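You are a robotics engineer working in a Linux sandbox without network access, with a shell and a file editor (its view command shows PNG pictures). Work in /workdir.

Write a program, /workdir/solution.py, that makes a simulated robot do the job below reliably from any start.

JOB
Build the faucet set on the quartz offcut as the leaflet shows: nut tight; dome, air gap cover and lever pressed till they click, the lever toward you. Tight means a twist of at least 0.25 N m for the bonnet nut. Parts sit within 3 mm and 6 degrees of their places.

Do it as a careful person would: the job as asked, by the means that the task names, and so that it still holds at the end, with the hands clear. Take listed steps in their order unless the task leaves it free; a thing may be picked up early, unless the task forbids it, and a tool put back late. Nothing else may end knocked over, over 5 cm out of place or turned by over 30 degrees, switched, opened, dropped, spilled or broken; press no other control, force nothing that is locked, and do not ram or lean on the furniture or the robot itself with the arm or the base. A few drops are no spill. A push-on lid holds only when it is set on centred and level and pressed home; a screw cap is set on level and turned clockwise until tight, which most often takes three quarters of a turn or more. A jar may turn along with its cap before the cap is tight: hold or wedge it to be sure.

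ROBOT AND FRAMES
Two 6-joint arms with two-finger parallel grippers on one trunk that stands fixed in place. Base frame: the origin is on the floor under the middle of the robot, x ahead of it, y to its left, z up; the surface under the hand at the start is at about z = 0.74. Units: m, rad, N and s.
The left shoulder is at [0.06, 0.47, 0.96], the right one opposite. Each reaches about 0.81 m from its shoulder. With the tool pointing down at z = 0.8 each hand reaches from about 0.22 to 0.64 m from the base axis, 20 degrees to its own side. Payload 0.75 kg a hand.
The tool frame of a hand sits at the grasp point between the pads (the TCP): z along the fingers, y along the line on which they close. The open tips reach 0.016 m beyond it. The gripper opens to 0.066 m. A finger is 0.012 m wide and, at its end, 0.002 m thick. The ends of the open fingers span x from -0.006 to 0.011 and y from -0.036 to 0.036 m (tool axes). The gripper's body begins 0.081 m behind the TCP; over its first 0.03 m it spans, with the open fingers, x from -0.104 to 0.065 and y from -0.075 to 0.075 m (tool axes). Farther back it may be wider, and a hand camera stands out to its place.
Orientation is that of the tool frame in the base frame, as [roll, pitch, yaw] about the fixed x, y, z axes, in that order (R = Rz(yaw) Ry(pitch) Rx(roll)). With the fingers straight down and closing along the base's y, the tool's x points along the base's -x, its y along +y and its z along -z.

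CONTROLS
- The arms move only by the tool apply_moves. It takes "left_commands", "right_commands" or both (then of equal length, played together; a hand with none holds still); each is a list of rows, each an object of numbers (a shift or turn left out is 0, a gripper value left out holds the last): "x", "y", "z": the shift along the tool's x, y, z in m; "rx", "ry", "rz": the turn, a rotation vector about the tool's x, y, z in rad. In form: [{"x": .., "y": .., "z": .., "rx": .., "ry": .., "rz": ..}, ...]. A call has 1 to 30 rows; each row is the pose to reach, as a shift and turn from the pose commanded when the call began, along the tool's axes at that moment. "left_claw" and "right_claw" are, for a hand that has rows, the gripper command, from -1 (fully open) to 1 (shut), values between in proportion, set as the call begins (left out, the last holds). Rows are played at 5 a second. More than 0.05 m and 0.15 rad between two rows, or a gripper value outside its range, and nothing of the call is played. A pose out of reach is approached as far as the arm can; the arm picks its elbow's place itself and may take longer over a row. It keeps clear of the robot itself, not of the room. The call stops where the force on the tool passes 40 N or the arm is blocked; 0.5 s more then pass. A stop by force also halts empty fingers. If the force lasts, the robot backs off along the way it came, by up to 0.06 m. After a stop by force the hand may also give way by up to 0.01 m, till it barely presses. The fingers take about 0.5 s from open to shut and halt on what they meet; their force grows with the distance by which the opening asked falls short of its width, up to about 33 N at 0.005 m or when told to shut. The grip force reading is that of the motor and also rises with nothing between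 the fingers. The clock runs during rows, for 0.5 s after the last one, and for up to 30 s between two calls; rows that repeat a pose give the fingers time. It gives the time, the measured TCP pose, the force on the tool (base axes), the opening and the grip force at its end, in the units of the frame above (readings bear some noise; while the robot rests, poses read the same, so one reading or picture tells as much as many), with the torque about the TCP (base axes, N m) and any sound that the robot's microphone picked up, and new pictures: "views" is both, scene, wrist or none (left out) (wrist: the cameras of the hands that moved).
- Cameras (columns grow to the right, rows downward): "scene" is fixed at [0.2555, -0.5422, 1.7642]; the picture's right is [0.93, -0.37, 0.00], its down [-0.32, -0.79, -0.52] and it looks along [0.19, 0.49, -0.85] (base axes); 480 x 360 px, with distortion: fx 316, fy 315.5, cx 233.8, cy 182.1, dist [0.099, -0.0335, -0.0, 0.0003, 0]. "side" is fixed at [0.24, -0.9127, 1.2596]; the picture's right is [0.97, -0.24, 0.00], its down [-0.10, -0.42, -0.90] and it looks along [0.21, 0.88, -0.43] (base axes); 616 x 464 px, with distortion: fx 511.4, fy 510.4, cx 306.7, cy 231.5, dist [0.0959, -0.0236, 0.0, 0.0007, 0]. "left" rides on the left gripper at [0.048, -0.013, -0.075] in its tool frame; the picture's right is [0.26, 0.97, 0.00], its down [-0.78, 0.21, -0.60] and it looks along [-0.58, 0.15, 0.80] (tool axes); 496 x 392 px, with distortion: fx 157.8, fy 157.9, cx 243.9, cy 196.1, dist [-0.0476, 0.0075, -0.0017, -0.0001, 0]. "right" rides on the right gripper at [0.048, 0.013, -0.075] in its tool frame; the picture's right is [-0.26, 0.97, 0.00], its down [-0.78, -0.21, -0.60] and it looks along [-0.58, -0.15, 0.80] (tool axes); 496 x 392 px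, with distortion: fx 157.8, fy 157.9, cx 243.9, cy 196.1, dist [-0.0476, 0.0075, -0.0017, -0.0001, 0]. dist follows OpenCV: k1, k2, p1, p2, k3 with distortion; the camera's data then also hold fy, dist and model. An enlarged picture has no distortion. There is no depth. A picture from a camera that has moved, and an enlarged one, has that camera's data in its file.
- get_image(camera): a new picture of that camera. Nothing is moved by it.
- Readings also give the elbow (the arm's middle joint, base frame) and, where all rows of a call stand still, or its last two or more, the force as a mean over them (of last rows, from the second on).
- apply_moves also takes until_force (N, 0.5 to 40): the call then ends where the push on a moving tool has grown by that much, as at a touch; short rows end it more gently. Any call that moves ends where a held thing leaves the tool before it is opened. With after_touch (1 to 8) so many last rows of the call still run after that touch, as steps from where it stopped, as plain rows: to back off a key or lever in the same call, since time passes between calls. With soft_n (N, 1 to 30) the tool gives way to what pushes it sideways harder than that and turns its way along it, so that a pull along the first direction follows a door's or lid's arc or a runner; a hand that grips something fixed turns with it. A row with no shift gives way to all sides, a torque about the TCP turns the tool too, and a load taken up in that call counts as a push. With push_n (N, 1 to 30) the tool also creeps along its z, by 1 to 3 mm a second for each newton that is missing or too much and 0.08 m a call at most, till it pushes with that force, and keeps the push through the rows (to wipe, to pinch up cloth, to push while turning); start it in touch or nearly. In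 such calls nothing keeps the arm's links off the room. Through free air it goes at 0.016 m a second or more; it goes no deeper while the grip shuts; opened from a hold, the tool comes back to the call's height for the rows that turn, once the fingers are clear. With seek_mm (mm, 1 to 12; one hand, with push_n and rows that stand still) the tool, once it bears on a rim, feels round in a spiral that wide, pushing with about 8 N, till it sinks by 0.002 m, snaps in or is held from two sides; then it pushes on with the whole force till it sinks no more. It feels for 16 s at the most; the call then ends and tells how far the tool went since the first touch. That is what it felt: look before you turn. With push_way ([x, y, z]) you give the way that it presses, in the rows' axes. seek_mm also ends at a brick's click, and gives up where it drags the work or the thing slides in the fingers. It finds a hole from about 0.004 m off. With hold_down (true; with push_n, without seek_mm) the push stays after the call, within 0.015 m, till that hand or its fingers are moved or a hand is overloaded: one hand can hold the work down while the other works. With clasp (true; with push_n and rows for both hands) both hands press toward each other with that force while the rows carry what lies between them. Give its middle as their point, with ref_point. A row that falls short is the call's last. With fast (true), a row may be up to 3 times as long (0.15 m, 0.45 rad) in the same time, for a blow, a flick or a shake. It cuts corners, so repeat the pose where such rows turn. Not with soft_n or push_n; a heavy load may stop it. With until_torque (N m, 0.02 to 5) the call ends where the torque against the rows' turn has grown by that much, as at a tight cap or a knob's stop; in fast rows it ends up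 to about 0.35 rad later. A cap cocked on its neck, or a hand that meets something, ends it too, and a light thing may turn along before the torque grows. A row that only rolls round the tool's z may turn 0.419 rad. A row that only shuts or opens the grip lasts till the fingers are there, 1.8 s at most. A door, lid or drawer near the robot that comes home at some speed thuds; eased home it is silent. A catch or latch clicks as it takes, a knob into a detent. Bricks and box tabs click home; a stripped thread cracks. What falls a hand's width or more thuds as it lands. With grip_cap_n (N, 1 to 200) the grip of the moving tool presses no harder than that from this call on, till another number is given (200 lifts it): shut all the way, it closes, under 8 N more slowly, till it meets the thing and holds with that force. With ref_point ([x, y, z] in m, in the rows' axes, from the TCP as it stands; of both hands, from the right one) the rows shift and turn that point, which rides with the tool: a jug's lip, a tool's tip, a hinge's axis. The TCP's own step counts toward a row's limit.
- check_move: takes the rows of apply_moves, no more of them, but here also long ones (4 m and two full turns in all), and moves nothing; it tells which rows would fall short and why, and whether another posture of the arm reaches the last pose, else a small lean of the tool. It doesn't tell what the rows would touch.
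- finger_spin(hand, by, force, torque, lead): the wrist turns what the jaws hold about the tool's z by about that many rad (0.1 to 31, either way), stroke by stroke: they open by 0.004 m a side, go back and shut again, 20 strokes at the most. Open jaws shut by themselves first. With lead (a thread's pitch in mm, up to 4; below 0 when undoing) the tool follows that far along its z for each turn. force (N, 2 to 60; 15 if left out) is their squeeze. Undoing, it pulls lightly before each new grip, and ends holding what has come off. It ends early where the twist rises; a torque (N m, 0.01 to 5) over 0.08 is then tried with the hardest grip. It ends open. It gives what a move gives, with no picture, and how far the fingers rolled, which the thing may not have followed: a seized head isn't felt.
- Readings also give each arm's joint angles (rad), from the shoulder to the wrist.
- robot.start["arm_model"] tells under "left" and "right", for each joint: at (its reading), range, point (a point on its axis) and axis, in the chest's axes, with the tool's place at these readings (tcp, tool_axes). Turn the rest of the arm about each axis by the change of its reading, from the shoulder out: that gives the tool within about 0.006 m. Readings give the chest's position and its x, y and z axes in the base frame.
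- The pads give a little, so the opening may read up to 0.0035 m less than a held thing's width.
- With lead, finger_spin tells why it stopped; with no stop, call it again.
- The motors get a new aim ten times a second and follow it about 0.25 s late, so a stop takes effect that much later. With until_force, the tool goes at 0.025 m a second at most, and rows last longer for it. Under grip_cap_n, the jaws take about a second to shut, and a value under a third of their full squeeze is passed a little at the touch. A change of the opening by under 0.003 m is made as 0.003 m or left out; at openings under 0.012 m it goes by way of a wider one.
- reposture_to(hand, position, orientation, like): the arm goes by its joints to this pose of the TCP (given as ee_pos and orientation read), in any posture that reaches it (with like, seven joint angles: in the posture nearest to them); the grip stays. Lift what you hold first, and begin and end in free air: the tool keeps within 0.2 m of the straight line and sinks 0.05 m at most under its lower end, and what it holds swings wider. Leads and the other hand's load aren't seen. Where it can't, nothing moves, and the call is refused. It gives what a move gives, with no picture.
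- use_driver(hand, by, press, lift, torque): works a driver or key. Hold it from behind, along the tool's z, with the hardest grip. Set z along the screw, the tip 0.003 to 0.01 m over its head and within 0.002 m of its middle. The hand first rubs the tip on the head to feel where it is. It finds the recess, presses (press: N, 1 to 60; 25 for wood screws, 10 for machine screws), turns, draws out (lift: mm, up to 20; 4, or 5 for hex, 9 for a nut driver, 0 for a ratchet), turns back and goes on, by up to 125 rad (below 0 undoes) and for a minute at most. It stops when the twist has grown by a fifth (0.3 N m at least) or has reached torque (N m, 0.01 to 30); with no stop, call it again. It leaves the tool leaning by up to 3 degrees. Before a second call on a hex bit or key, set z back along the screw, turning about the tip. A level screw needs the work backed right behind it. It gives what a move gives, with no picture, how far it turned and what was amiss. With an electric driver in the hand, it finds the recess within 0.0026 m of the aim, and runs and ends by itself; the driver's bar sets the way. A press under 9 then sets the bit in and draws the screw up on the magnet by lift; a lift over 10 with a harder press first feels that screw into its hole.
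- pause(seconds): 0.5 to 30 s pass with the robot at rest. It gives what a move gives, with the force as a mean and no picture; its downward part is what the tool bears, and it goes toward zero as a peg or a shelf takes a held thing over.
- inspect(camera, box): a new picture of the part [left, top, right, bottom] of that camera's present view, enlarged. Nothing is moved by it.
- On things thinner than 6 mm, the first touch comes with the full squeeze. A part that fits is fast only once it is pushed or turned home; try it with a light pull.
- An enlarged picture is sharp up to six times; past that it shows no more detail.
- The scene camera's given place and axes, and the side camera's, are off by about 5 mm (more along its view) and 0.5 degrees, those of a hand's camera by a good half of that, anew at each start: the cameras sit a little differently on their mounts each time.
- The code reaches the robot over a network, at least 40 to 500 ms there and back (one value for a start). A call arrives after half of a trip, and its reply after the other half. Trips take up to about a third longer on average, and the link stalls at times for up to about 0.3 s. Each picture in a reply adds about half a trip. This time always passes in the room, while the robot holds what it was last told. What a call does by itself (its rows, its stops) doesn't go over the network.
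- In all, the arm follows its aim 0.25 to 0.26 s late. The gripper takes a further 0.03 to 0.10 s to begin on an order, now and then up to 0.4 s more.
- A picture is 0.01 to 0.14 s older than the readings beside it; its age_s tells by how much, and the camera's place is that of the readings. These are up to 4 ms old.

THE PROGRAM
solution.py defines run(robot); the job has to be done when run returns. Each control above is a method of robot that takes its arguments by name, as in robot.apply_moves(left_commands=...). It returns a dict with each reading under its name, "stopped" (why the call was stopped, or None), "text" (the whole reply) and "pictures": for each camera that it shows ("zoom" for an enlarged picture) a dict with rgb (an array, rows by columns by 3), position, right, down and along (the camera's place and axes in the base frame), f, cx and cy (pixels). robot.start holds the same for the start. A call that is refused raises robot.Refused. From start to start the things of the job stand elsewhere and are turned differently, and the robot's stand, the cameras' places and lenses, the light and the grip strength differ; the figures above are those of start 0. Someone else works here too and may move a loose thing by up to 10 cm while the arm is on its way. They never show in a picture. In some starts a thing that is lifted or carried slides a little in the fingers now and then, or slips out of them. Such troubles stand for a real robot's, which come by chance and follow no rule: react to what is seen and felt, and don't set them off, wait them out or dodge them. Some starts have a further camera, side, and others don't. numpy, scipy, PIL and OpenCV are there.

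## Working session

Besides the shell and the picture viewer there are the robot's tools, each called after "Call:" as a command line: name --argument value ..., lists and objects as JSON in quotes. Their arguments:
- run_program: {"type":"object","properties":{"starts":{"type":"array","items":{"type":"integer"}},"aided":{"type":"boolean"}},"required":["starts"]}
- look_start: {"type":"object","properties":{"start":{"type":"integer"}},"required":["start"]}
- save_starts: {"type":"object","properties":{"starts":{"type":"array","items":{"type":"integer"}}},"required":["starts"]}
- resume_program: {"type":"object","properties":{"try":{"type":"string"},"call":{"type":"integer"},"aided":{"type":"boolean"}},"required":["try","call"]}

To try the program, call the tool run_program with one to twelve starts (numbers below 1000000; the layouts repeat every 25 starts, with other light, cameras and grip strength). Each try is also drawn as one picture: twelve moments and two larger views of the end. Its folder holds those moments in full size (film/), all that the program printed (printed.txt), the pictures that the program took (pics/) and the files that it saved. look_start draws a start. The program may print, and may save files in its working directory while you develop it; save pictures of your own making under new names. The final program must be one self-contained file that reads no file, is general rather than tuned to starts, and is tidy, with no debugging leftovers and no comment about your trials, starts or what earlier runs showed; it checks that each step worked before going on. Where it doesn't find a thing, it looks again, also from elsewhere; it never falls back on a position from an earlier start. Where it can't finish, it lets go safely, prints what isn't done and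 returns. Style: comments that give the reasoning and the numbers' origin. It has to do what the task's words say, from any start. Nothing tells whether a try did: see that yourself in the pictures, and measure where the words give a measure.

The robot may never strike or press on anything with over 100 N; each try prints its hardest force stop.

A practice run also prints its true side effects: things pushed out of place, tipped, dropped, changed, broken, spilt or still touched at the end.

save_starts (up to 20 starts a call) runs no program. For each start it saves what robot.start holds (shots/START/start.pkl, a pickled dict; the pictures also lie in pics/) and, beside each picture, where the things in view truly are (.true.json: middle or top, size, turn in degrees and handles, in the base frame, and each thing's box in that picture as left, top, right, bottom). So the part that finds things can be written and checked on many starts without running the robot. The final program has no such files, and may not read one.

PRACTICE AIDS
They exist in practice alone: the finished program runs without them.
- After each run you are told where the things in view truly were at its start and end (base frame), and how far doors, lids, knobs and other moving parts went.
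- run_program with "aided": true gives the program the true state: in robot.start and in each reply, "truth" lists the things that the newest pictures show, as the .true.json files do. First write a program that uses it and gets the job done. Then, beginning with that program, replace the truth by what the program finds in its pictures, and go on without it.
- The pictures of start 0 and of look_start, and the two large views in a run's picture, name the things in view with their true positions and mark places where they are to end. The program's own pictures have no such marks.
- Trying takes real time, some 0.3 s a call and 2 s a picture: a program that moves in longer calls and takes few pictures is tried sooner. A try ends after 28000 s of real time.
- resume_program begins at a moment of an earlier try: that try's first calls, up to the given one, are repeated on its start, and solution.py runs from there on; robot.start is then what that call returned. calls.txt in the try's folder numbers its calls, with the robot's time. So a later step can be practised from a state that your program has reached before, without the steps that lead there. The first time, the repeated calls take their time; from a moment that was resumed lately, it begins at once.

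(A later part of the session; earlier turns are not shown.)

```bash
cd /workdir && cat src/a_geometry.py src/b_shapes.py src/c_models.py
```

```text
from collections import namedtuple
from functools import lru_cache
from itertools import islice

import cv2
import numpy as np
from scipy.spatial import ConvexHull, cKDTree
from scipy.spatial.transform import Rotation

MM = 0.001
DEG = np.pi / 180
X, Y, Z = np.eye(3)
IDENTITY = np.eye(4)


class Trouble(Exception):
    """A step didn't work out."""


# ----------------------------------------------------------------------------
# Poses: 4x4 matrices, in metres
# ----------------------------------------------------------------------------

def rot(vector):
    vector = np.asarray(vector, float)
    return Rotation.from_rotvec(vector.reshape(-1, 3)).as_matrix().reshape(vector.shape + (3,))


def spin(axis, angles):
    """Turns by any number of angles about one unit axis."""
    angles, K = np.asarray(angles)[..., None, None], np.cross(np.eye(3), axis)
    return np.eye(3) + np.sin(angles) * K + (1 - np.cos(angles)) * (K @ K)


def rotvec(R):
    return Rotation.from_matrix(R[..., :3, :3]).as_rotvec()


def pose(p=(0, 0, 0), R=np.eye(3)):
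    T = np.zeros(np.broadcast_shapes(np.shape(p)[:-1], np.shape(R)[:-2]) + (4, 4))
    T[..., :3, :3], T[..., :3, 3], T[..., 3, 3] = R, p, 1
    return T


def inverse(T):
    R = T[..., :3, :3].swapaxes(-1, -2)
    return pose(-(R @ T[..., :3, 3:])[..., 0], R)


def apply(T, points):
    return np.asarray(points) @ T[:3, :3].T + T[:3, 3]


def moved(T, shift=(0, 0, 0), turn=(0, 0, 0)):
    """T shifted, and turned about its own origin, both along the outer axes."""
    return pose(T[..., :3, 3] + shift, rot(turn) @ T[..., :3, :3])


def orbit(T, point, turn):
    """T turned about a point, by a rotation vector."""
    return pose(point, rot(turn)) @ pose(-np.asarray(point)) @ T


def difference(A, B):
    """The shift and turn that bring B to A, as six numbers."""
    return np.r_[A[:3, 3] - B[:3, 3], rotvec(A[:3, :3] @ B[:3, :3].T)]


def norm(v):
    return np.linalg.norm(v, axis=-1)


def unit(v):
    v = np.asarray(v, float)
    return v / np.maximum(norm(v)[..., None], 1e-12)


def wrap(angle):
    return (angle + np.pi) % (2 * np.pi) - np.pi


def bearing(v):
    return np.arctan2(v[..., 1], v[..., 0])


def swing(a, b):
    """The smallest turn, as a rotation vector, that brings direction a to b."""
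    axis = np.cross(a, b)
    if norm(axis) < 1e-9:
        return np.pi * unit(np.cross(a, [0.6, 0.8, 0.1])) * (np.dot(a, b) < 0)
    return unit(axis) * np.arctan2(norm(axis), np.dot(a, b))


def angle_between(a, b):
    return np.arccos(np.clip(np.sum(unit(a) * unit(b), -1), -1, 1))


# ----------------------------------------------------------------------------
# Solids: what a camera can see of them and what a hand can bump into
# ----------------------------------------------------------------------------

GREY, WHITE, BRASS, BLUE, RED, DARK = range(6)
COLOURS = {"white": WHITE, "brass": BRASS, "blue": BLUE, "red": RED, "dark": DARK}


def spaced(a, b, step):
    """Points about a step apart along the line from a to b."""
    n = max(1, int(round(norm(b - a) / step)))
    return a + (b - a) * ((np.arange(n) + 0.5) / n)[:, None]


def edge_rows(points, tangent, normal_a, normal_b, crease):
    """Edge samples: place, direction, both faces' normals, and how plainly the
    edge shows where it isn't part of the outline (0 to 1)."""
    columns = [np.broadcast_to(c, points.shape) for c in (points, tangent, normal_a, normal_b)]
    return np.column_stack(columns + [np.full(len(points), float(crease))])


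def transformed(table, T):
    """A table of a place and directions to each row, moved by T."""
    table = table.copy()
    for k in range(0, table.shape[1] - 2, 3):
        table[:, k:k + 3] = table[:, k:k + 3] @ T[:3, :3].T
    table[:, :3] += T[:3, 3]
    return table


class Turned:
    """A solid of revolution. The profile lists (radius, height[, crease]) in
    mm with the material on its left; one that doesn't end on the axis closes
    on itself."""

    def __init__(self, material, profile, at=(0, 0, 0), axis=Z, step=2 * MM):
        self.material = material
        self.frame = pose(np.array(at) * MM, rot(swing(Z, unit(axis))))
        closed = profile[0][0] > 0
        crease = [p[2] if len(p) > 2 else 0 for p in profile]
        corners = np.array([p[:2] for p in profile], float) * MM
        self.a = corners if closed else corners[:-1]
        self.b = np.roll(corners, -1, 0)[:len(self.a)]
        flat = unit(self.b - self.a)[:, ::-1] * [1, -1]
        self.radius = norm(corners).max()

        def ring(r, z, count, phase=0.0):
            t = (np.arange(count) + phase) * 2 * np.pi / count
            return np.column_stack([r * np.cos(t), r * np.sin(t), np.full(count, z)])

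        edges, skin = [], []
        for i, (r, z) in enumerate(corners):
            if r > 0:
                n = max(16, int(2 * np.pi * r / step))
                edges.append(edge_rows(ring(r, z, n), ring(1, 0, n, n / 4), ring(*flat[i - 1], n),
                                       ring(*flat[i], n), crease[i]))
        for a, b, normal in zip(self.a, self.b, flat):
            # 64 facets keep the outline within 0.12 % of the radius.
            for r, z in spaced(a, b, step) if abs(normal[0]) > 0.05 else ():
                edges.append(edge_rows(ring(r, z, 64), ring(*unit(b - a), 64), ring(*normal, 64, -0.5),
                                       ring(*normal, 64, 0.5), 0))
            bands = spaced(a, b, 1.5 * step)
            for r, z in bands:
                n = max(4, int(2 * np.pi * r / (1.5 * step)))
                area = 2 * np.pi * r * norm(b - a) / len(bands)
                skin.append(np.column_stack([ring(r, z, n), ring(*normal, n), np.full(n, area / n)]))
        self.edges, self.skin = transformed(np.vstack(edges), self.frame), transformed(np.vstack(skin), self.frame)
        self.middle = self.frame[:3, 3]

    def hit(self, origin, rays):
        """The multiple of each ray at which it first meets the solid."""
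        o, d = (origin - self.middle) @ self.frame[:3, :3], rays @ self.frame[:3, :3]
        rise = self.b[:, 1] - self.a[:, 1]
        rise = np.where(np.abs(rise) < 2e-5, 2e-5, rise)     # a flat face as a very blunt cone
        slope = (self.b[:, 0] - self.a[:, 0]) / rise
        r0, dr = self.a[:, 0] + slope * (o[2] - self.a[:, 1]), slope * d[:, 2:]
        A = (d[:, :2] ** 2).sum(1)[:, None] - dr ** 2
        B = (d[:, :2] @ o[:2])[:, None] - r0 * dr
        square = B * B - A * (o[:2] @ o[:2] - r0 ** 2)
        root, A = np.sqrt(np.maximum(square, 0)), np.where(A == 0, 1e-18, A)
        best = np.full(len(d), np.inf)
        for t in (-B - root) / A, (-B + root) / A:
            along = (o[2] + t * d[:, 2:] - self.a[:, 1]) / rise
            best = np.minimum(best, np.where((square >= 0) & (along >= 0) & (along <= 1) & (t > 0), t, np.inf).min(1))
        return best


class Hull:
    """The convex hull of corners given in mm."""

    def __init__(self, material, corners, crease=1.0, step=2 * MM):
        self.material = material
        hull = ConvexHull(np.array(corners, float) * MM)
        self.corners = hull.points[hull.vertices]
        self.planes = np.unique(hull.equations.round(7) + 0.0, axis=0)
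        self.middle = self.corners.mean(0)
        self.radius = norm(self.corners - self.middle).max()
        edges, skin = [], []
        for i, (facet, neighbours) in enumerate(zip(hull.simplices, hull.neighbors)):
            normal = hull.equations[i, :3]
            for k, j in enumerate(neighbours):
                bend = angle_between(normal, hull.equations[j, :3])
                if j > i and bend > 1e-3:
                    a, b = hull.points[np.delete(facet, k)]
                    edges.append(edge_rows(spaced(a, b, step), unit(b - a), normal, hull.equations[j, :3],
                                           crease * (bend > 30 * DEG)))
            a, b, c = hull.points[facet]
            lines = zip(spaced(a, b, 1.5 * step), spaced(c, b, 1.5 * step * norm(b - c) / norm(b - a)))
            points = np.vstack([spaced(u, v, 1.5 * step) for u, v in lines])
            area = norm(np.cross(b - a, c - a)) / 2
            skin.append(np.hstack([points, np.tile([*normal, area / len(points)], (len(points), 1))]))
        self.edges, self.skin = np.vstack(edges), np.vstack(skin)

    def hit(self, origin, rays):
        rate = rays @ self.planes[:, :3].T
        t = -(self.planes[:, :3] @ origin + self.planes[:, 3]) / np.where(rate == 0, 1e-18, rate)
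        enter, leave = np.where(rate < 0, t, -np.inf).max(1), np.where(rate >= 0, t, np.inf).min(1)
        return np.where((enter <= leave) & (enter > 0), enter, np.inf)


def block(material, xs, ys, zs, **options):
    return Hull(material, [(x, y, z) for x in xs for y in ys for z in zs], **options)


def rod(material, radius, start, end):
    way = np.subtract(end, start)
    return Turned(material, [(0, 0), (radius, 0), (radius, norm(way)), (0, norm(way))], start, way)


class Shape:
    """Solids that move as one."""

    def __init__(self, *solids):
        self.solids = solids
        self.edges = np.vstack([s.edges for s in solids])
        self.skin = np.vstack([s.skin for s in solids])
        self.colours = np.concatenate([[COLOURS.get(s.material, GREY)] * len(s.skin) for s in solids])
        self.chrome = np.concatenate([[s.material == "chrome"] * len(s.skin) for s in solids])
        self.hull = self.edges[ConvexHull(self.edges[:, :3]).vertices, :3]
        self.middle = (self.hull.min(0) + self.hull.max(0)) / 2
        self.radius = norm(self.hull - self.middle).max()
        points = np.vstack([self.edges[:, :3], self.skin[:, :3]])
        self.cloud = points[np.unique(np.floor(points / (3 * MM)), axis=0, return_index=True)[1]]

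    def hit(self, T, origin, rays):
        origin, rays = (origin - T[:3, 3]) @ T[:3, :3], rays @ T[:3, :3]
        best, directions = np.full(len(rays), np.inf), unit(rays)
        for solid in self.solids:
            to = solid.middle - origin
            near = np.flatnonzero(to @ to - (directions @ to) ** 2 < solid.radius ** 2)
            if len(near):
                best[near] = np.minimum(best[near], solid.hit(origin, rays[near]))
        return best


def gap(hulls, T, points, limit=0.04):
    """About how far the nearest point lies outside convex solids at the pose T."""
    local = apply(inverse(T), points)
    corners = np.vstack([hull.corners for hull in hulls])
    for k in range(3):
        local = local[(local[:, k] > corners[:, k].min() - limit) & (local[:, k] < corners[:, k].max() + limit)]
    for hull in hulls:
        near = local[norm(local - hull.middle) < hull.radius + limit]
        if len(near):
            limit = min(limit, (hull.planes[:, :3] @ near.T + hull.planes[:, 3:]).max(0).min())
    return limit


def unhidden(eye, points, scene):
    """Which points can be seen from the eye past a list of (shape, pose)."""
    clear = np.ones(len(points), bool)
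    for shape, T in scene:
        clear[clear] = shape.hit(T, eye, points[clear] - eye) > 1
    return clear




# ----------------------------------------------------------------------------
# The kit, in mm, as measured in enlarged pictures. A part's frame has its
# origin on the axis at the bottom, z up, and its front (tube, key, handle,
# nozzle) toward -x: the way it stands in the finished set.
# ----------------------------------------------------------------------------

FINE = 1.5 * MM

BASE_RING = Shape(Turned("chrome", [(21.9, 0, 0.7), (29, 0, 0.7), (29, 5), (26.8, 9.8, 1), (21.9, 9.8, 1)], step=FINE))
BEARING_RING = Shape(Turned("white", [(21.9, 0, 1), (27, 0, 1), (27, 3.2, 0.3), (26.2, 4), (22.9, 4, 0.3),
                                      (21.9, 3, 1)], step=FINE))
SPOUT = Shape(Turned("chrome", [(22, 0, 0.5), (27, 0, 1), (27, 48, 1), (22, 48, 1)]),
              rod("chrome", 10, (-25, 0, 20.4), (-167, 0, 73)), rod("chrome", 10, (-164, 0, 75), (-180, 0, 64)),
              Turned("chrome", [(0, 44.7), (11, 44.7, 1), (11, 64, 0.5), (0, 64)], at=(-180, 0, 0)))
CARTRIDGE = Shape(Turned("blue", [(0, 0), (15.9, 0, 0.5), (17.35, 1.5), (17.35, 35.3, 0.7), (15.4, 36.6, 0.3),
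                                  (12.45, 36.6, 0.7), (12.45, 53.7, 0.7), (10.5, 55.2, 0.3), (0, 55.2)], step=FINE),
                  block("white", (-4.4, 4.4), (-4.4, 4.4), (55.2, 73), step=FINE),
                  Hull("red", [(x, side * y, z) for x in (-20.5, -17) for side in (1, -1)
                               for y, z in ((0.8, 12), (2.6, 16), (2.6, 24.5))], step=FINE))
NUT = Shape(Turned("brass", [(22, 0, 1), (26.35, 0, 1), (26.35, 24, 1), (13, 24, 1), (13, 20, 0.5), (22, 20)],
                   step=FINE))
DOME = Shape(Turned("chrome", [(22, 0, 1), (26.2, 0, 1), (26.2, 8), (24.1, 11.5), (21, 13.2), (13.2, 14.2, 1),
                               (13.2, 0, 0.3)], step=FINE))
LEVER = Shape(Turned("chrome", [(0, 0), (19.5, 0, 1), (19.5, 19), (16, 24.6, 1), (0, 24.6)]),
              Hull("chrome", [(x, y, z - d) for x, z in ((-17, 21.2), (-97, 34)) for y in (-8.1, 8.1) for d in (0, 6)]))
COVER = Shape(Turned("chrome", [(0, 44), (20.1, 44), (20.1, 0), (22.5, 0, 1), (22.5, 46), (20.1, 52, 1), (0, 52)]),
              Turned("dark", [(0, 43), (19.5, 43), (19.5, 0, 1), (20, 0), (20, 44), (0, 44)]))
PUMP = Shape(Turned("white", [(0, 0), (3.1, 0), (5.6, 2.5), (5.6, 44.5), (0, 44.5)], step=FINE),
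             Turned("chrome", [(0, 44.5), (12.9, 44.5, 1), (12.9, 59, 1), (5.1, 59, 0.7), (5.1, 75, 0.7),
                               (12.9, 75, 1), (12.9, 88), (11.4, 89.5, 1), (0, 89.5)], step=FINE),
             rod("chrome", 3.5, (-12, 0, 84), (-60, 0, 82)), rod("chrome", 3.3, (-59, 0, 83), (-66, 0, 74)))

# The slab with what is fixed to it: the faucet body, the air gap's stub and
# the soap flange. The origin is on the body's axis in the slab's top face.
SIDE = 95
SLAB = Shape(block("quartz", (-60, 60), (-140, 140), (-30, 0), step=4 * MM),
             Turned("brass", [(0, 0), (21.1, 0, 1), (21.1, 17.9, 1), (21.1, 20.1, 1), (21.1, 46.9, 1), (21.1, 49.1, 1),
                              (21.1, 74.5), (19.6, 76, 0.7), (19, 76, 0.7), (17.8, 74.8, 0.5), (17.8, 51), (0, 51)]),
             Turned("white", [(0, 0), (24, 0, 1), (24, 3, 0.5), (18.6, 3, 1), (18.6, 39, 0.5), (15.5, 42, 0.3),
                              (0, 42)], at=(0, SIDE, 0)),
             Turned("chrome", [(0, 0), (19.4, 0, 1), (19.4, 14, 1), (8.7, 14, 1), (6, 11.5, 1), (6, 1), (0, 1)],
                    at=(0, -SIDE, 0)))


def peg(x, y, radius, height):
    return Turned("wood", [(0, -55), (radius, -55, 0.5), (radius, height - 55, 1), (0, height - 55)], (x, y, 0),
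                  step=3 * MM)


# The kit board under the slab, with its stands, in the slab's frame.
BOARD_X, BOARD_Y, BOARD_TOP, TABLE_TOP, TABLE_EDGE = (-150, 170), (-440, 440), -55.5, -67.5, -290
BOARD = Shape(block("wood", BOARD_X, BOARD_Y, (TABLE_TOP, BOARD_TOP), step=8 * MM))
STANDS = Shape(peg(70, 215, 20.5, 33), peg(70, 395, 11.5, 44), peg(120, -215, 16, 5), peg(120, -215, 5, 18),
               peg(120, -300, 16, 43), *(peg(-75, y, r, h) for y in (215, 300, 385) for r, h in ((24, 7), (20, 11))))
# The A3 leaflet leans back on its easel, somewhere along the back of the board.
LEAFLET = Shape(Hull("white", [(x, y, z) for x, z in ((188, -67), (340, 200), (400, -67)) for y in (-220, 220)],
                     step=8 * MM))


# ----------------------------------------------------------------------------
# The gripper, in mm along the tool's axes, from the task's figures and from
# pictures that one hand took of the other
# ----------------------------------------------------------------------------

WIDEST = 0.066
# Cuts through a finger: z, the span in x, and the span in y beyond half the opening.
FINGER_CUTS = [(16, (-1.3, 8.4), (0.2, 1.9)), (-20, (-13.6, 16.5), (3.3, 15.6)), (-36, (-24, 20), (4, 22)),
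               (-52, (-33, 30), (5, 26)), (-75, (-26, 21), (6, 25))]
PAD = np.array([3.5, 0, 8]) * MM       # the middle of a fingertip's solid end
PINCH = np.array([5, 0, 13]) * MM      # where the tapered fingers bear on a part


@lru_cache(maxsize=64)
def fingers(opening_mm, cuts=len(FINGER_CUTS)):
    return Shape(*(Hull("black", [(x, side * (opening_mm / 2 + y), z) for z, xs, ys in pair for x in xs for y in ys],
                        crease=0, step=(1 if cuts == 2 else 6) * MM)
                   for side in (1, -1) for pair in zip(FINGER_CUTS, FINGER_CUTS[1:cuts])))


TIPS = Shape(*fingers(round(WIDEST / MM), 2).solids)
TIPS.edges = TIPS.edges[TIPS.edges[:, 2] > -17 * MM]        # without the cut where the model ends


@lru_cache(maxsize=2)
def palm(camera_side):
    """The rail, the wrist, the hand camera on its stalk and the bracket opposite."""
    coarse = dict(step=10 * MM)
    return Shape(block("black", (-30, 20), (-75, 75), (-105, -75), **coarse),
                 block("black", (-34, 30), (-35, 35), (-215, -105), **coarse),
                 block("black", (20, 65), (-2 * camera_side, 32 * camera_side), (-96, -68), **coarse),
                 block("black", (-125, -30), (-26, 26), (-148, -92), **coarse))
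```

```bash
cd /workdir && cat src/d_vision.py src/e_arm.py
```

```text
# ----------------------------------------------------------------------------
# Pictures, and fitting a solid's edges to them
# ----------------------------------------------------------------------------

SLOPE_UNIT = np.float32(1e-4)      # slopes of brightness are kept as 16-bit multiples of this


def sample(image, pixels):
    """The image's values at pixels (..., 2), interpolated."""
    flat = pixels.reshape(-1, 2).astype(np.float32)
    padded = np.vstack([flat, np.zeros((-len(flat) % 512 or 512, 2), np.float32)]).reshape(-1, 512, 2)
    values = cv2.remap(image, padded, None, cv2.INTER_LINEAR, borderMode=cv2.BORDER_REPLICATE)
    return values.reshape(-1, *image.shape[2:])[:len(flat)].reshape(pixels.shape[:-1] + image.shape[2:])


def ramp(x, low, high):
    return np.clip((x - low) / (high - low), 0, 1)


def mirrors_wood(normals, rays):
    """Where chrome shows the table or the furniture; elsewhere it shows the grey room."""
    return rays[..., 2] - 2 * np.sum(rays * normals, -1) * normals[..., 2] < 0.35


class Camera:
    """An undistorted camera. Its pose has x to the right, y down and z along
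    the view; `scene` lists what may hide other things."""

    def __init__(self, T, f, centre, size):
        self.T, self.f, self.centre, self.size, self.scene = T, f, np.array(centre), np.array(size), []

    @property
    def eye(self):
        return self.T[:3, 3]

    def project(self, points):
        local = (points - self.eye) @ self.T[:3, :3]
        return self.centre + self.f * local[..., :2] / np.maximum(local[..., 2:], 1e-4)

    def rays(self, pixels):
        flat = (pixels - self.centre) / self.f
        return np.concatenate([flat, np.ones_like(flat[..., :1])], -1) @ self.T[:3, :3].T

    def at_height(self, pixels, z):
        """The points at the height z that show at these pixels."""
        rays = self.rays(pixels)
        return self.eye + rays * ((z - self.eye[2]) / np.minimum(rays[..., 2], -0.05))[..., None]

    def inside(self, pixels, border=2):
        return np.all((pixels > border) & (pixels < self.size - 1 - border), -1)

    def seen(self, shape, T, points, outward):
        # Lifted off their own surface, so that this can't hide them.
        lifted = points + 0.2 * MM * outward + 0.5 * MM * unit(self.eye - points)
        return unhidden(self.eye, lifted, [(shape, T)] + self.scene)

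    def contour(self, shape, T, limit=500):
        """The shape's visible edges: points, pixels, unit normals in the
        picture (outward on the outline), weights and rows in shape.edges."""
        E = shape.edges
        to_eye = (self.eye - T[:3, 3]) @ T[:3, :3] - E[:, :3]
        front_a, front_b = (np.einsum("ij,ij->i", to_eye, E[:, k:k + 3]) > 0 for k in (6, 9))
        weight = np.where(front_a != front_b, np.maximum(E[:, 12], 0.7), E[:, 12] * front_a)
        rows = np.flatnonzero(weight > 0)
        rows = rows[self.inside(self.project(apply(T, E[rows, :3])))]
        rows = rows[::1 + len(rows) // (2 * limit)]
        outward = unit(E[rows, 6:9] + E[rows, 9:12]) @ T[:3, :3].T
        points = apply(T, E[rows, :3])
        clear = self.seen(shape, T, points, outward)
        rows, points, outward = rows[clear], points[clear], outward[clear]
        pixels = self.project(points)
        along = unit(self.project(points + 1e-4 * E[rows, 3:6] @ T[:3, :3].T) - pixels)
        normals = along[:, ::-1] * [1, -1]
        flipped = np.einsum("ij,ij->i", normals, self.project(points + 1e-4 * outward) - pixels) < 0
        return points, pixels, np.where(flipped[:, None], -normals, normals), weight[rows], rows

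    def surface(self, shape, T):
        """The visible rows of shape.skin, placed at T, and the area that each shows the camera."""
        skin = transformed(shape.skin, T)
        facing = np.einsum("ij,ij->i", unit(self.eye - skin[:, :3]), skin[:, 3:6])
        rows = np.flatnonzero((facing > 0.15) & self.inside(self.project(skin[:, :3])))
        rows = rows[self.seen(shape, T, skin[rows, :3], skin[rows, 3:6])]
        return rows, skin[rows], facing[rows] * skin[rows, 6]


class Picture(Camera):
    """An enlarged (hence undistorted) picture."""

    def __init__(self, data):
        axes = Rotation.from_matrix(np.column_stack([data["right"], data["down"], data["along"]])).as_matrix()
        super().__init__(pose(data["position"], axes), data["f"], (data["cx"], data["cy"]), data["rgb"].shape[1::-1])
        self.rgb = data["rgb"]
        # Ratios make contrast independent of the exposure. Shadows change only
        # the first of the three tones, so the two colour tones count for more.
        smooth = cv2.GaussianBlur(data["rgb"].astype(np.float32), (0, 0), 1.1) + 12
        mix = np.float32([[1 / 3, 1 / 3, 1 / 3], [1, 0, -1], [-0.5, 1, -0.5]])
        level = cv2.GaussianBlur(smooth, (0, 0), 5)
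        self.slopes = [np.int16(cv2.Sobel(smooth, cv2.CV_32F, i, 1 - i, scale=1 / 8) / level @ mix.T * [1, 1.5, 1.5] / SLOPE_UNIT)
                       for i in (1, 0)]
        # Colours are taken relative to the wood, which cancels the camera's cast.
        # From there grey lies at -0.28 in warmth, brass at 0.55 and blue at -1.1.
        tones = np.log(smooth) @ mix.T
        wood = tones[(tones[..., 0] > 4) & (tones[..., 1] > 0.14) & (tones[..., 1] < 0.6)]
        light, warm, green = np.moveaxis(tones - np.float32(np.median(wood, 0) if len(wood) > 2000 else [0, 0.3, 0.06]), -1, 0)
        grey = ramp(-warm, 0.08, 0.2) * ramp(warm, -0.7, -0.5) * ramp(np.abs(green + 0.04), 0.14, 0.08)
        # White plastic is brighter than the wood beside it, in the same shade; chrome only where it glints.
        wooden = ramp(np.abs(warm), 0.15, 0.08) + 1e-3
        white = grey * ramp(light - cv2.blur(light * wooden, (31, 31)) / cv2.blur(wooden, (31, 31)), 0, 0.15)
        self.colours = np.array([grey - 0.3 * white, 0.4 * grey + 0.6 * white,
                                 ramp(warm, 0.22, 0.36) * ramp(green, 0.05, 0.1),
                                 ramp(-warm, 0.5, 0.7) * ramp(green, -0.26, -0.18),
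                                 ramp(-green, 0.15, 0.3) * ramp(warm, -0.35, -0.1), ramp(-light, 0.6, 1)], np.float16)
        self.free = np.ones(light.shape, bool)

    def claim(self, scene):
        """Sets aside the pixels that known things cover, so that nothing else is seen in them."""
        coarse = np.stack(np.meshgrid(*(np.arange(0.5, n, 2) for n in self.size)), -1)
        free = unhidden(self.eye, self.eye + 2 * self.rays(coarse.reshape(-1, 2)), scene).reshape(coarse.shape[:2])
        self.free &= cv2.resize(cv2.erode(free.astype(np.uint8), None), tuple(self.size.tolist())) > 0
        self.colours *= self.free

    def colouring(self, shape, T):
        """The visible area of each colour, and how much of it shows that colour."""
        rows, skin, facing = self.surface(shape, T)
        facing[shape.chrome[rows] & mirrors_wood(skin[:, 3:6], unit(skin[:, :3] - self.eye))] = 0
        u, v = self.project(skin[:, :3]).round().astype(int).T
        found = self.colours[shape.colours[rows], v, u]
        return np.array([np.bincount(shape.colours[rows], weights, DARK + 1) for weights in (facing, facing * found)], float)

    def edges_across(self, pixels, normals, reach):
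        """Along each normal, the offsets of the edges that run square to it,
        and their strengths from 0 to 1."""
        offsets = np.arange(-reach - 1, reach + 2)
        at = pixels[:, None] + offsets[:, None] * normals[:, None]
        dx, dy = (sample(slope, at) * SLOPE_UNIT for slope in self.slopes)
        nx, ny = normals[:, 0, None, None], normals[:, 1, None, None]
        across, along = norm(dx * nx + dy * ny), norm(dy * nx - dx * ny)
        before, here, after = across[:, :-2], across[:, 1:-1], across[:, 2:]
        peak = (here >= before) & (here > after) & self.inside(at[:, 1:-1], 1)
        # Grain gives about 0.005 a pixel, chrome's side against the board 0.02.
        square = np.maximum(here - 2 * along[:, 1:-1], 0)
        strength = peak * square / (here + 0.02)
        fraction = 0.5 * (before - after) / np.minimum(before - 2 * here + after, -1e-9)
        keep = np.argsort(-strength, 1)[:, :6]
        return (np.take_along_axis(offsets[1:-1] + np.clip(fraction, -0.5, 0.5), keep, 1),
                np.take_along_axis(strength, keep, 1))

    def motion(self, points, normals, pivot):
        """Pixels along the normals for a small shift and turn about the pivot."""
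        local = (points - self.eye) @ self.T[:3, :3]
        g = np.column_stack([normals, -np.einsum("ij,ij->i", normals, local[:, :2]) / local[:, 2]])
        g = (g * self.f / local[:, 2:]) @ self.T[:3, :3].T
        return np.hstack([g, np.cross(points - pivot, g)])

    def support(self, shape, T, width=1.5):
        """How much of the shape's contour lies on edges (0 to 1), and how many
        samples of it are in sight."""
        _, pixels, normals, weight, _ = self.contour(shape, T)
        if len(pixels) < 8:
            return 0.0, len(pixels)
        offsets, strength = self.edges_across(pixels, normals, int(3 * width))
        found = (strength * np.exp(-0.5 * (offsets / width) ** 2)).max(1)
        return float(found @ weight / weight.sum()), len(pixels)

    def align(self, shape, T, reach):
        """T, shifted across the view by up to so many pixels to put its contour on edges."""
        _, pixels, normals, weight, _ = self.contour(shape, T, 150)
        if not len(pixels):
            return T
        shifts = np.mgrid[-reach:reach + 1:2, -reach:reach + 1:2].reshape(2, -1).T
        at = pixels + shifts[:, None]
        dx, dy = (sample(cv2.GaussianBlur(slope, (0, 0), 1.5), at) * SLOPE_UNIT for slope in self.slopes)
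        nx, ny = normals[:, :1], normals[:, 1:]
        across, along = norm(dx * nx + dy * ny), norm(dy * nx - dx * ny)
        best = shifts[np.argmax(((across - along) / (across + along + 0.015) * self.inside(at)) @ weight)]
        return moved(T, self.T[:3, :2] @ best * ((apply(T, shape.middle) - self.eye) @ self.T[:3, 2]) / self.f)


def doubt(shift, turn):
    """Information matrix for standard deviations (a number or one an axis)."""
    return np.diag(1 / np.r_[np.broadcast_to(shift, 3), np.broadcast_to(turn, 3)] ** 2)


def doubt_about(frame, T, shift, turn):
    """Like doubt, for the pose T, but with shifts and turns taken in another frame."""
    lever = np.eye(6)
    lever[:3, 3:] = np.cross(np.eye(3), frame[:3, 3] - T[:3, 3]).T
    lever = np.kron(np.eye(2), frame[:3, :3].T) @ lever
    return lever.T @ doubt(shift, turn) @ lever


def fit(pictures, shape, T, prior, widths=(8, 4, 2, 1.2), expected=None):
    """Moves the pose T till the shape's contours lie on the pictures' edges.

    Each contour point is drawn to the edges near it, within a width (pixels)
    that shrinks round by round; the prior ties the pose to the expected one.
    Returns the pose and its information matrix.
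    """
    expected = T if expected is None else expected
    information = prior
    for width in widths:
        parts = []
        for picture in pictures:
            points, pixels, normals, weight, _ = picture.contour(shape, T)
            if len(points):
                # Neighbouring samples share their errors: a picture counts as 60 of them.
                parts.append((picture.motion(points, normals, T[:3, 3]), weight * min(1, 60 / weight.sum()),
                              *picture.edges_across(pixels, normals, int(2.5 * width) + 2)))
        if not parts:
            break
        J, weight, offsets, strength = (np.concatenate(column) for column in zip(*parts))
        away, step = difference(T, expected), np.zeros(6)
        for w in np.linspace(width, max(0.55 * width, 1.0), 6):
            pull = strength ** 2 * np.exp(-0.5 * ((offsets - (J @ step)[:, None]) / w) ** 2)
            total = pull.sum(1)
            trust = weight * total / (total + 0.12) / (0.5 * w) ** 2
            information = prior + J.T @ (trust[:, None] * J)
            step = np.linalg.solve(information, J.T @ (trust * (pull * offsets).sum(1) / (total + 1e-9)) - prior @ away)
        T = moved(T, step[:3], step[3:])
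    return T, information




# ----------------------------------------------------------------------------
# An arm's kinematics, in a frame at its shoulder. The joints are waist,
# shoulder, elbow, forearm roll, wrist pitch and tool roll, with the right
# arm's signs for both arms.
# ----------------------------------------------------------------------------

# From robot.start["arm_model"]: the upper arm runs 0.3 m with a 0.06 m crank.
UPPER, CRANK, FOREARM, HAND = np.hypot(0.3, 0.06), np.arctan2(0.06, 0.3), 0.3, 0.1997
# Joint stiffness (N m a rad), from the lag and the force read in pressing on the table.
STIFFNESS = np.array([43.0, 265, 227, 78, 37, 10.4])
PARKED = np.array([0, -0.45, 1.95, 0, 1.5, 0])      # straight ahead, drawn in, fingers down


def links(q):
    """For joint angles (..., 6): the joints' points and axes, and the tool's pose."""
    waist = spin(Z, q[..., 0])
    fore = waist @ spin(Y, q[..., 1] + q[..., 2])
    rolled = fore @ spin(Z, q[..., 3])
    hand = rolled @ spin(Y, q[..., 4]) @ spin(Z, q[..., 5])
    elbow = UPPER * (waist @ spin(Y, q[..., 1] + CRANK))[..., 2]
    wrist = elbow + FOREARM * fore[..., 2]
    points = [0 * elbow, 0 * elbow, elbow, wrist, wrist, wrist]
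    axes = [waist[..., 2], waist[..., 1], waist[..., 1], fore[..., 2], rolled[..., 1], hand[..., 2]]
    return np.stack(points, -2), np.stack(axes, -2), pose(wrist + HAND * hand[..., 2], hand)


def angles(T):
    """Joint angles for tool poses (..., 4, 4), elbow up and wrist bent down."""
    wrist = T[..., :3, 3] - HAND * T[..., :3, 2]
    bend = np.arccos(np.clip((norm(wrist) ** 2 - UPPER ** 2 - FOREARM ** 2) / (2 * UPPER * FOREARM), -1, 1))
    lean = np.arctan2(norm(wrist[..., :2]), wrist[..., 2]) - np.arctan2(
        FOREARM * np.sin(bend), UPPER + FOREARM * np.cos(bend))
    M = (spin(Z, bearing(wrist)) @ spin(Y, lean + bend)).swapaxes(-1, -2) @ T[..., :3, :3]
    return np.stack([bearing(wrist), lean - CRANK, bend + CRANK, bearing(M[..., 2]),
                     np.arccos(np.clip(M[..., 2, 2], -1, 1)), np.arctan2(M[..., 2, 1], -M[..., 2, 0])], -1)


def pointing(azimuth, tilt, roll=0.0):
    """The tool's axes with the fingers leaning from straight down toward an azimuth."""
    return spin(Z, azimuth) @ spin(Y, np.pi - np.asarray(tilt)) @ spin(Z, roll)


def leverage(q):
    """Each joint's torque (N m) from the arm's weight, taken as 0.8 kg at the
    elbow, at the wrist and in the middle of the hand."""
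    points, axes, T = links(q)
    wrist = points[..., 3, :]
    torque = np.zeros(q.shape)
    for place, joints in (points[..., 2, :], 2), (wrist, 3), ((wrist + T[..., :3, 3]) / 2, 5):
        torque[..., :joints] += np.sum(axes * np.cross(place[..., None, :] - points, -7.85 * Z), -1)[..., :joints]
    return torque


def awkwardness(q):
    """A cost for postures: nothing in the easy range, endless out of bounds.

    The bounds keep 0.1 rad inside the joints' ranges, and away from the
    stretched elbow and the straight wrist, where the arm moves erratically.
    """
    low, easy_low = np.array([[-1.6, -1.2, 0.68, -2.6, 0.22, -2.95], [-1.4, -0.9, 1.05, -1.2, 0.55, -2.5]])
    high, easy_high = np.array([[1.6, 1.12, 2.75, 2.6, 2.09, 2.95], [1.4, 0.95, 2.4, 1.2, 1.85, 2.5]])
    excess = np.maximum(np.maximum((easy_low - q) / (easy_low - low), (q - easy_high) / (high - easy_high)), 0)
    return np.where(excess.max(-1) > 1, np.inf, (excess ** 2).sum(-1))


# ----------------------------------------------------------------------------
# An arm. All poses outside this class are in the slab's frame.
# ----------------------------------------------------------------------------

class Arm:
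    """One arm, moved by its joint angles.

    Two kinds of error are taken out here. The readings are off the truth by
    what `terms` holds, which is found from pictures of the slab and of the
    fingertips. And each joint lags behind its aim, by an amount that depends
    on the way it last moved.
    """

    # The terms: the shoulder's place and turn; offsets of the five joints after
    # the waist; sag of four joints (rad a N m); the camera's shift and turn on
    # its mount. Their spreads follow the task's figures for these errors.
    SPREAD = np.r_[0.1, 0.1, 0.01, 0.004, 0.004, 0.2, 0.008, 0.008, 0.045, 0.045, 0.045,
                   0.0005, 0.0012, 0.003, 0.005, [0.003] * 3, [0.005] * 3]

    def __init__(self, robot, side):
        self.robot, self.side = robot, side
        start = robot.start
        self.root = pose(np.add(start["chest position"], start["arm_model"][side]["point"][1]))
        self.lens, self.clicks = start["pictures"][side], 0
        self.take(start)
        self.mount = inverse(self.root @ self.read) @ Picture(self.lens).T
        self.palm = palm(np.sign(self.mount[1, 3]))
        self.aim, self.spring, self.grip = self.read, np.zeros(6), WIDEST
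        self.sightings, self.tips = [], None
        self.assume(IDENTITY)

    def take(self, reply):
        self.reply = reply
        self.read = inverse(self.root) @ pose(
            reply[self.side + "_ee_pos"], Rotation.from_euler("xyz", reply[self.side + "_orientation"]).as_matrix())
        self.q, self.width = angles(self.read), reply[self.side + "_width"]
        self.clicks += "snap" in str(reply.get("heard"))

    @property
    def parked(self):
        return np.abs(self.q - PARKED).max() < 0.1

    # Calibration

    def assume(self, slab):
        """Starts the calibration from a rough pose of the slab in the base frame."""
        self.expected = np.r_[difference(inverse(slab) @ self.root, IDENTITY), np.zeros(15)]
        self.terms, self.sightings = self.expected, []
        self.covariance = np.diag(self.SPREAD ** 2)

    def reframe(self, slab):
        """Takes a new pose of the slab for the frame."""
        change = np.r_[difference(inverse(slab) @ self.base, IDENTITY) - self.terms[:6], np.zeros(15)]
        self.terms, self.expected = self.terms + change, self.expected + change

    @property
    def base(self):
        return pose(self.terms[:3], rot(self.terms[3:6]))

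    @staticmethod
    def slack(q, terms):
        """True joint angles less those read."""
        return np.r_[0, terms[6:11]] + np.r_[0, terms[11:15], 0] * leverage(q)

    def tool(self, q=None, terms=None):
        """Where the tool truly is at these readings."""
        q, terms = self.q if q is None else q, self.terms if terms is None else terms
        return pose(terms[:3], rot(terms[3:6])) @ links(q + self.slack(q, terms))[2]

    def seat(self, terms):
        """The camera in the tool's frame."""
        return moved(self.mount, terms[15:18], terms[18:])

    def camera(self, q=None):
        return self.tool(q) @ self.seat(self.terms)

    def joints(self, T):
        """The readings at which the tool truly is at T."""
        true = angles(inverse(self.base) @ T)
        return true - self.slack(true - self.slack(true, self.terms), self.terms)

    def learn(self, picture, T, information, tips=False):
        """Adds a fitted pose of the slab (or of the fingertips) and solves for the terms anew."""
        # What the terms leave unexplained: about 0.4 mm and 0.1 degrees at the camera.
        lever = np.eye(6)
        lever[:3, 3:] = np.cross(np.eye(3), T[:3, 3] - picture.eye).T
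        covariance = np.linalg.inv(information) + lever @ np.linalg.inv(doubt(0.4 * MM, 0.002)) @ lever.T
        sighting = picture.q, inverse(picture.T) @ T, np.linalg.cholesky(np.linalg.inv(covariance)).T
        if tips:
            self.tips = sighting
        else:
            self.sightings.append(sighting)

        def misfits(terms):
            rows = [self.tips[2] @ difference(self.seat(terms) @ self.tips[1], IDENTITY)]
            if self.sightings:
                q, seen, scale = map(np.array, zip(*self.sightings))
                slab = self.tool(q, terms) @ self.seat(terms) @ seen
                rows.extend((scale @ np.hstack([slab[:, :3, 3], rotvec(slab)])[..., None])[..., 0])
            return np.array(rows)

        prior = np.diag(self.SPREAD ** -2.0)
        for robust in False, False, True, True:
            misfit = misfits(self.terms)
            J = np.array([(misfits(self.terms + 1e-6 * e) - misfit).ravel() / 1e-6 for e in np.eye(21)]).T
            # A picture that was fitted wrongly loses its say.
            weight = np.repeat(1 / (1 + robust * (norm(misfit) / 4) ** 4), 6)
            self.covariance = np.linalg.inv(prior + J.T @ (weight[:, None] * J))
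            self.terms = self.terms - self.covariance @ (J.T @ (weight * misfit.ravel())
                                                         + prior @ (self.terms - self.expected))

    # Moving

    @staticmethod
    def lag(q, way):
        """Aim less reading for joints that have just moved the given way (rad):
        friction and uncompensated weight, measured over moves in free air."""
        torque = leverage(q)
        half = np.array([0.003, 0.007, 0.010, 0.004, 0.0045, 0.007]) + np.abs(torque) * [0, 0.0005, 0, 0, 0, 0]
        return way * half - torque * [0, 0.0021, 0.002, 0, 0.003, 0]

    def synchronise(self):
        """Makes the commanded pose, from which all rows count, a known one."""
        self.aim, self.spring = self.read, np.zeros(6)
        T = self.root @ self.aim
        self.take(self.robot.reposture_to(hand=self.side, position=T[:3, 3].tolist(),
                                          orientation=Rotation.from_matrix(T[:3, :3]).as_euler("xyz").tolist()))

    def play(self, aims, opening=None, may_stop=False, **options):
        """Plays commanded tool poses as rows."""
        if opening is not None:
            self.grip = opening
            options[self.side + "_claw"] = float(np.clip(1 - 2 * opening / WIDEST, -1, 1))
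        for first in range(0, len(aims), 30):
            batch = aims[first:first + 30]
            rows = inverse(self.aim) @ batch
            options[self.side + "_commands"] = [dict(zip(("x", "y", "z", "rx", "ry", "rz"), row)) for row in
                                                np.hstack([rows[:, :3, 3], rotvec(rows)]).tolist()]
            self.take(self.robot.apply_moves(**options))
            # After a stop the robot takes the measured pose for the commanded one.
            self.aim = batch[-1]
            if self.reply["stopped"]:
                self.aim, self.spring = self.read, np.zeros(6)
                if may_stop:
                    return
                raise Trouble(self.reply["stopped"])

    def follow(self, corners, speed=0.2, force=(0, 0, 0), rest=0, **options):
        """Goes through the given readings, along straight lines in joint space.

        The joints are springs: aiming past a pose by just their deflections
        gives the tool a chosen force there (N) without tipping it.
        """
        q, aim = self.q, angles(self.aim)
        # More than twice the friction is a push on something, which isn't to build up.
        lag, path = np.clip(aim - q - self.spring, self.lag(q, -2), self.lag(q, 2)), []
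        for corner in corners:
            step = corner - q
            way = np.sign(step)
            # A joint that already pulls harder than expected keeps its pull over
            # a small step; one that hardly has to move isn't reversed.
            gap = self.lag(corner, way) - lag
            lag = lag + gap * np.clip(np.abs(step) / np.where(gap * way > 0, 0.0015, 0.04), 0, 1)
            self.spring = self.deflection(corner, force)
            goal = corner + lag + self.spring
            probe = links(np.linspace(aim, goal, 9))[2]
            turns = norm(rotvec(inverse(probe[:-1]) @ probe[1:]))
            # Five rows a second; a row may turn 0.15 rad.
            count = 8 * max(norm(np.diff(probe[:, :3, 3], axis=0)).max() * 5 / speed, turns.max() / min(0.13, speed))
            path.extend(np.linspace(aim, goal, 1 + max(1, int(np.ceil(count))))[1:])
            q, aim = corner, goal
        self.play(links(np.array(path + [aim] * rest))[2], **options)

    def bear(self, force):
        """Presses down on what the tool touches. No joint is meant to move, so
        none is pulled against its friction, which would count toward the 40 N stop."""
        self.spring = self.deflection(self.q, -force * Z)
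        aim, goal = angles(self.aim), self.q + self.lag(self.q, 0) + self.spring
        rows = 2 + int(norm(difference(links(goal)[2], self.aim) * [1, 1, 1, 0.1, 0.1, 0.1]) / 0.012)
        self.play(links(np.vstack([np.linspace(aim, goal, rows)[1:], goal]))[2], may_stop=True)

    def deflection(self, q, force):
        points, axes, T = links(q)
        return np.cross(axes, apply(T, PAD) - points) @ (force @ self.base[:3, :3]) / STIFFNESS

    def line(self, T):
        """Readings along the straight way from here to T, a centimetre or 6 degrees apart."""
        here = self.tool()
        way = difference(T, here)
        steps = np.linspace(0, 1, 2 + int(max(norm(way[:3]) / 0.01, norm(way[3:]) / 0.1)))[1:, None]
        return self.joints(moved(here, steps * way[:3], steps * way[3:]))

    def settle(self, T, within=1 * MM, tries=5):
        """Repeats a move till the tool is at T; upright, twice the error is allowed."""
        for _ in range(tries):
            if norm(difference(T, self.tool()) * [1, 1, 0.5, 0.05, 0.05, 0.05]) < within:
                return True
            self.follow([self.joints(T)], speed=0.04, rest=1)
        return False

    def set_grip(self, opening, rows=3, **options):
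        self.play(np.array([self.aim] * rows), opening, **options)

    # Seeing

    def find_tips(self):
        """Ties the camera to the open fingertips."""
        picture = self.look(apply(self.tool(), [3 * MM, 0, 5 * MM]), 0.04)
        picture.T, picture.scene = self.mount, []
        T, information = fit([picture], TIPS, IDENTITY, doubt(3 * MM, 0.005), (16, 10, 6, 3, 1.5))
        note("tips", picture, [(TIPS, T)], support=picture.support(TIPS, T), off=difference(T, IDENTITY) * 1000)
        self.learn(picture, T, information, tips=True)

    def look(self, point, radius):
        """An enlarged picture round a point, posed by the calibration."""
        x = apply(inverse(self.camera()), point)
        flat = x[:2] / max(x[2], 0.01)
        k1, k2 = self.lens["dist"][:2]
        square = min(flat @ flat, 4)
        size = np.array(self.lens["rgb"].shape[1::-1])
        middle = flat * (1 + k1 * square + k2 * square ** 2) * self.lens["f"] + [self.lens["cx"], self.lens["cy"]]
        # Past six times there is no more detail.
        half = size * np.clip(radius / norm(x) * (1 + square) ** 0.75 * self.lens["f"] / size[1], 1 / 12, 1 / 2)
        middle = np.clip(middle, half, size - half)
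        box = np.r_[middle - half, middle + half].round().astype(int).tolist()
        picture = Picture(self.robot.inspect(camera=self.side, box=box)["pictures"]["zoom"])
        # The joints creep on at rest, so the picture's own place is the latest reading.
        self.read = pose((inverse(self.root) @ picture.T @ inverse(self.mount))[:3, 3], self.read[:3, :3])
        picture.q = self.q = angles(self.read)
        picture.T = self.camera()
        picture.scene = [(fingers(round(self.width / MM)), self.tool())]
        return picture
```

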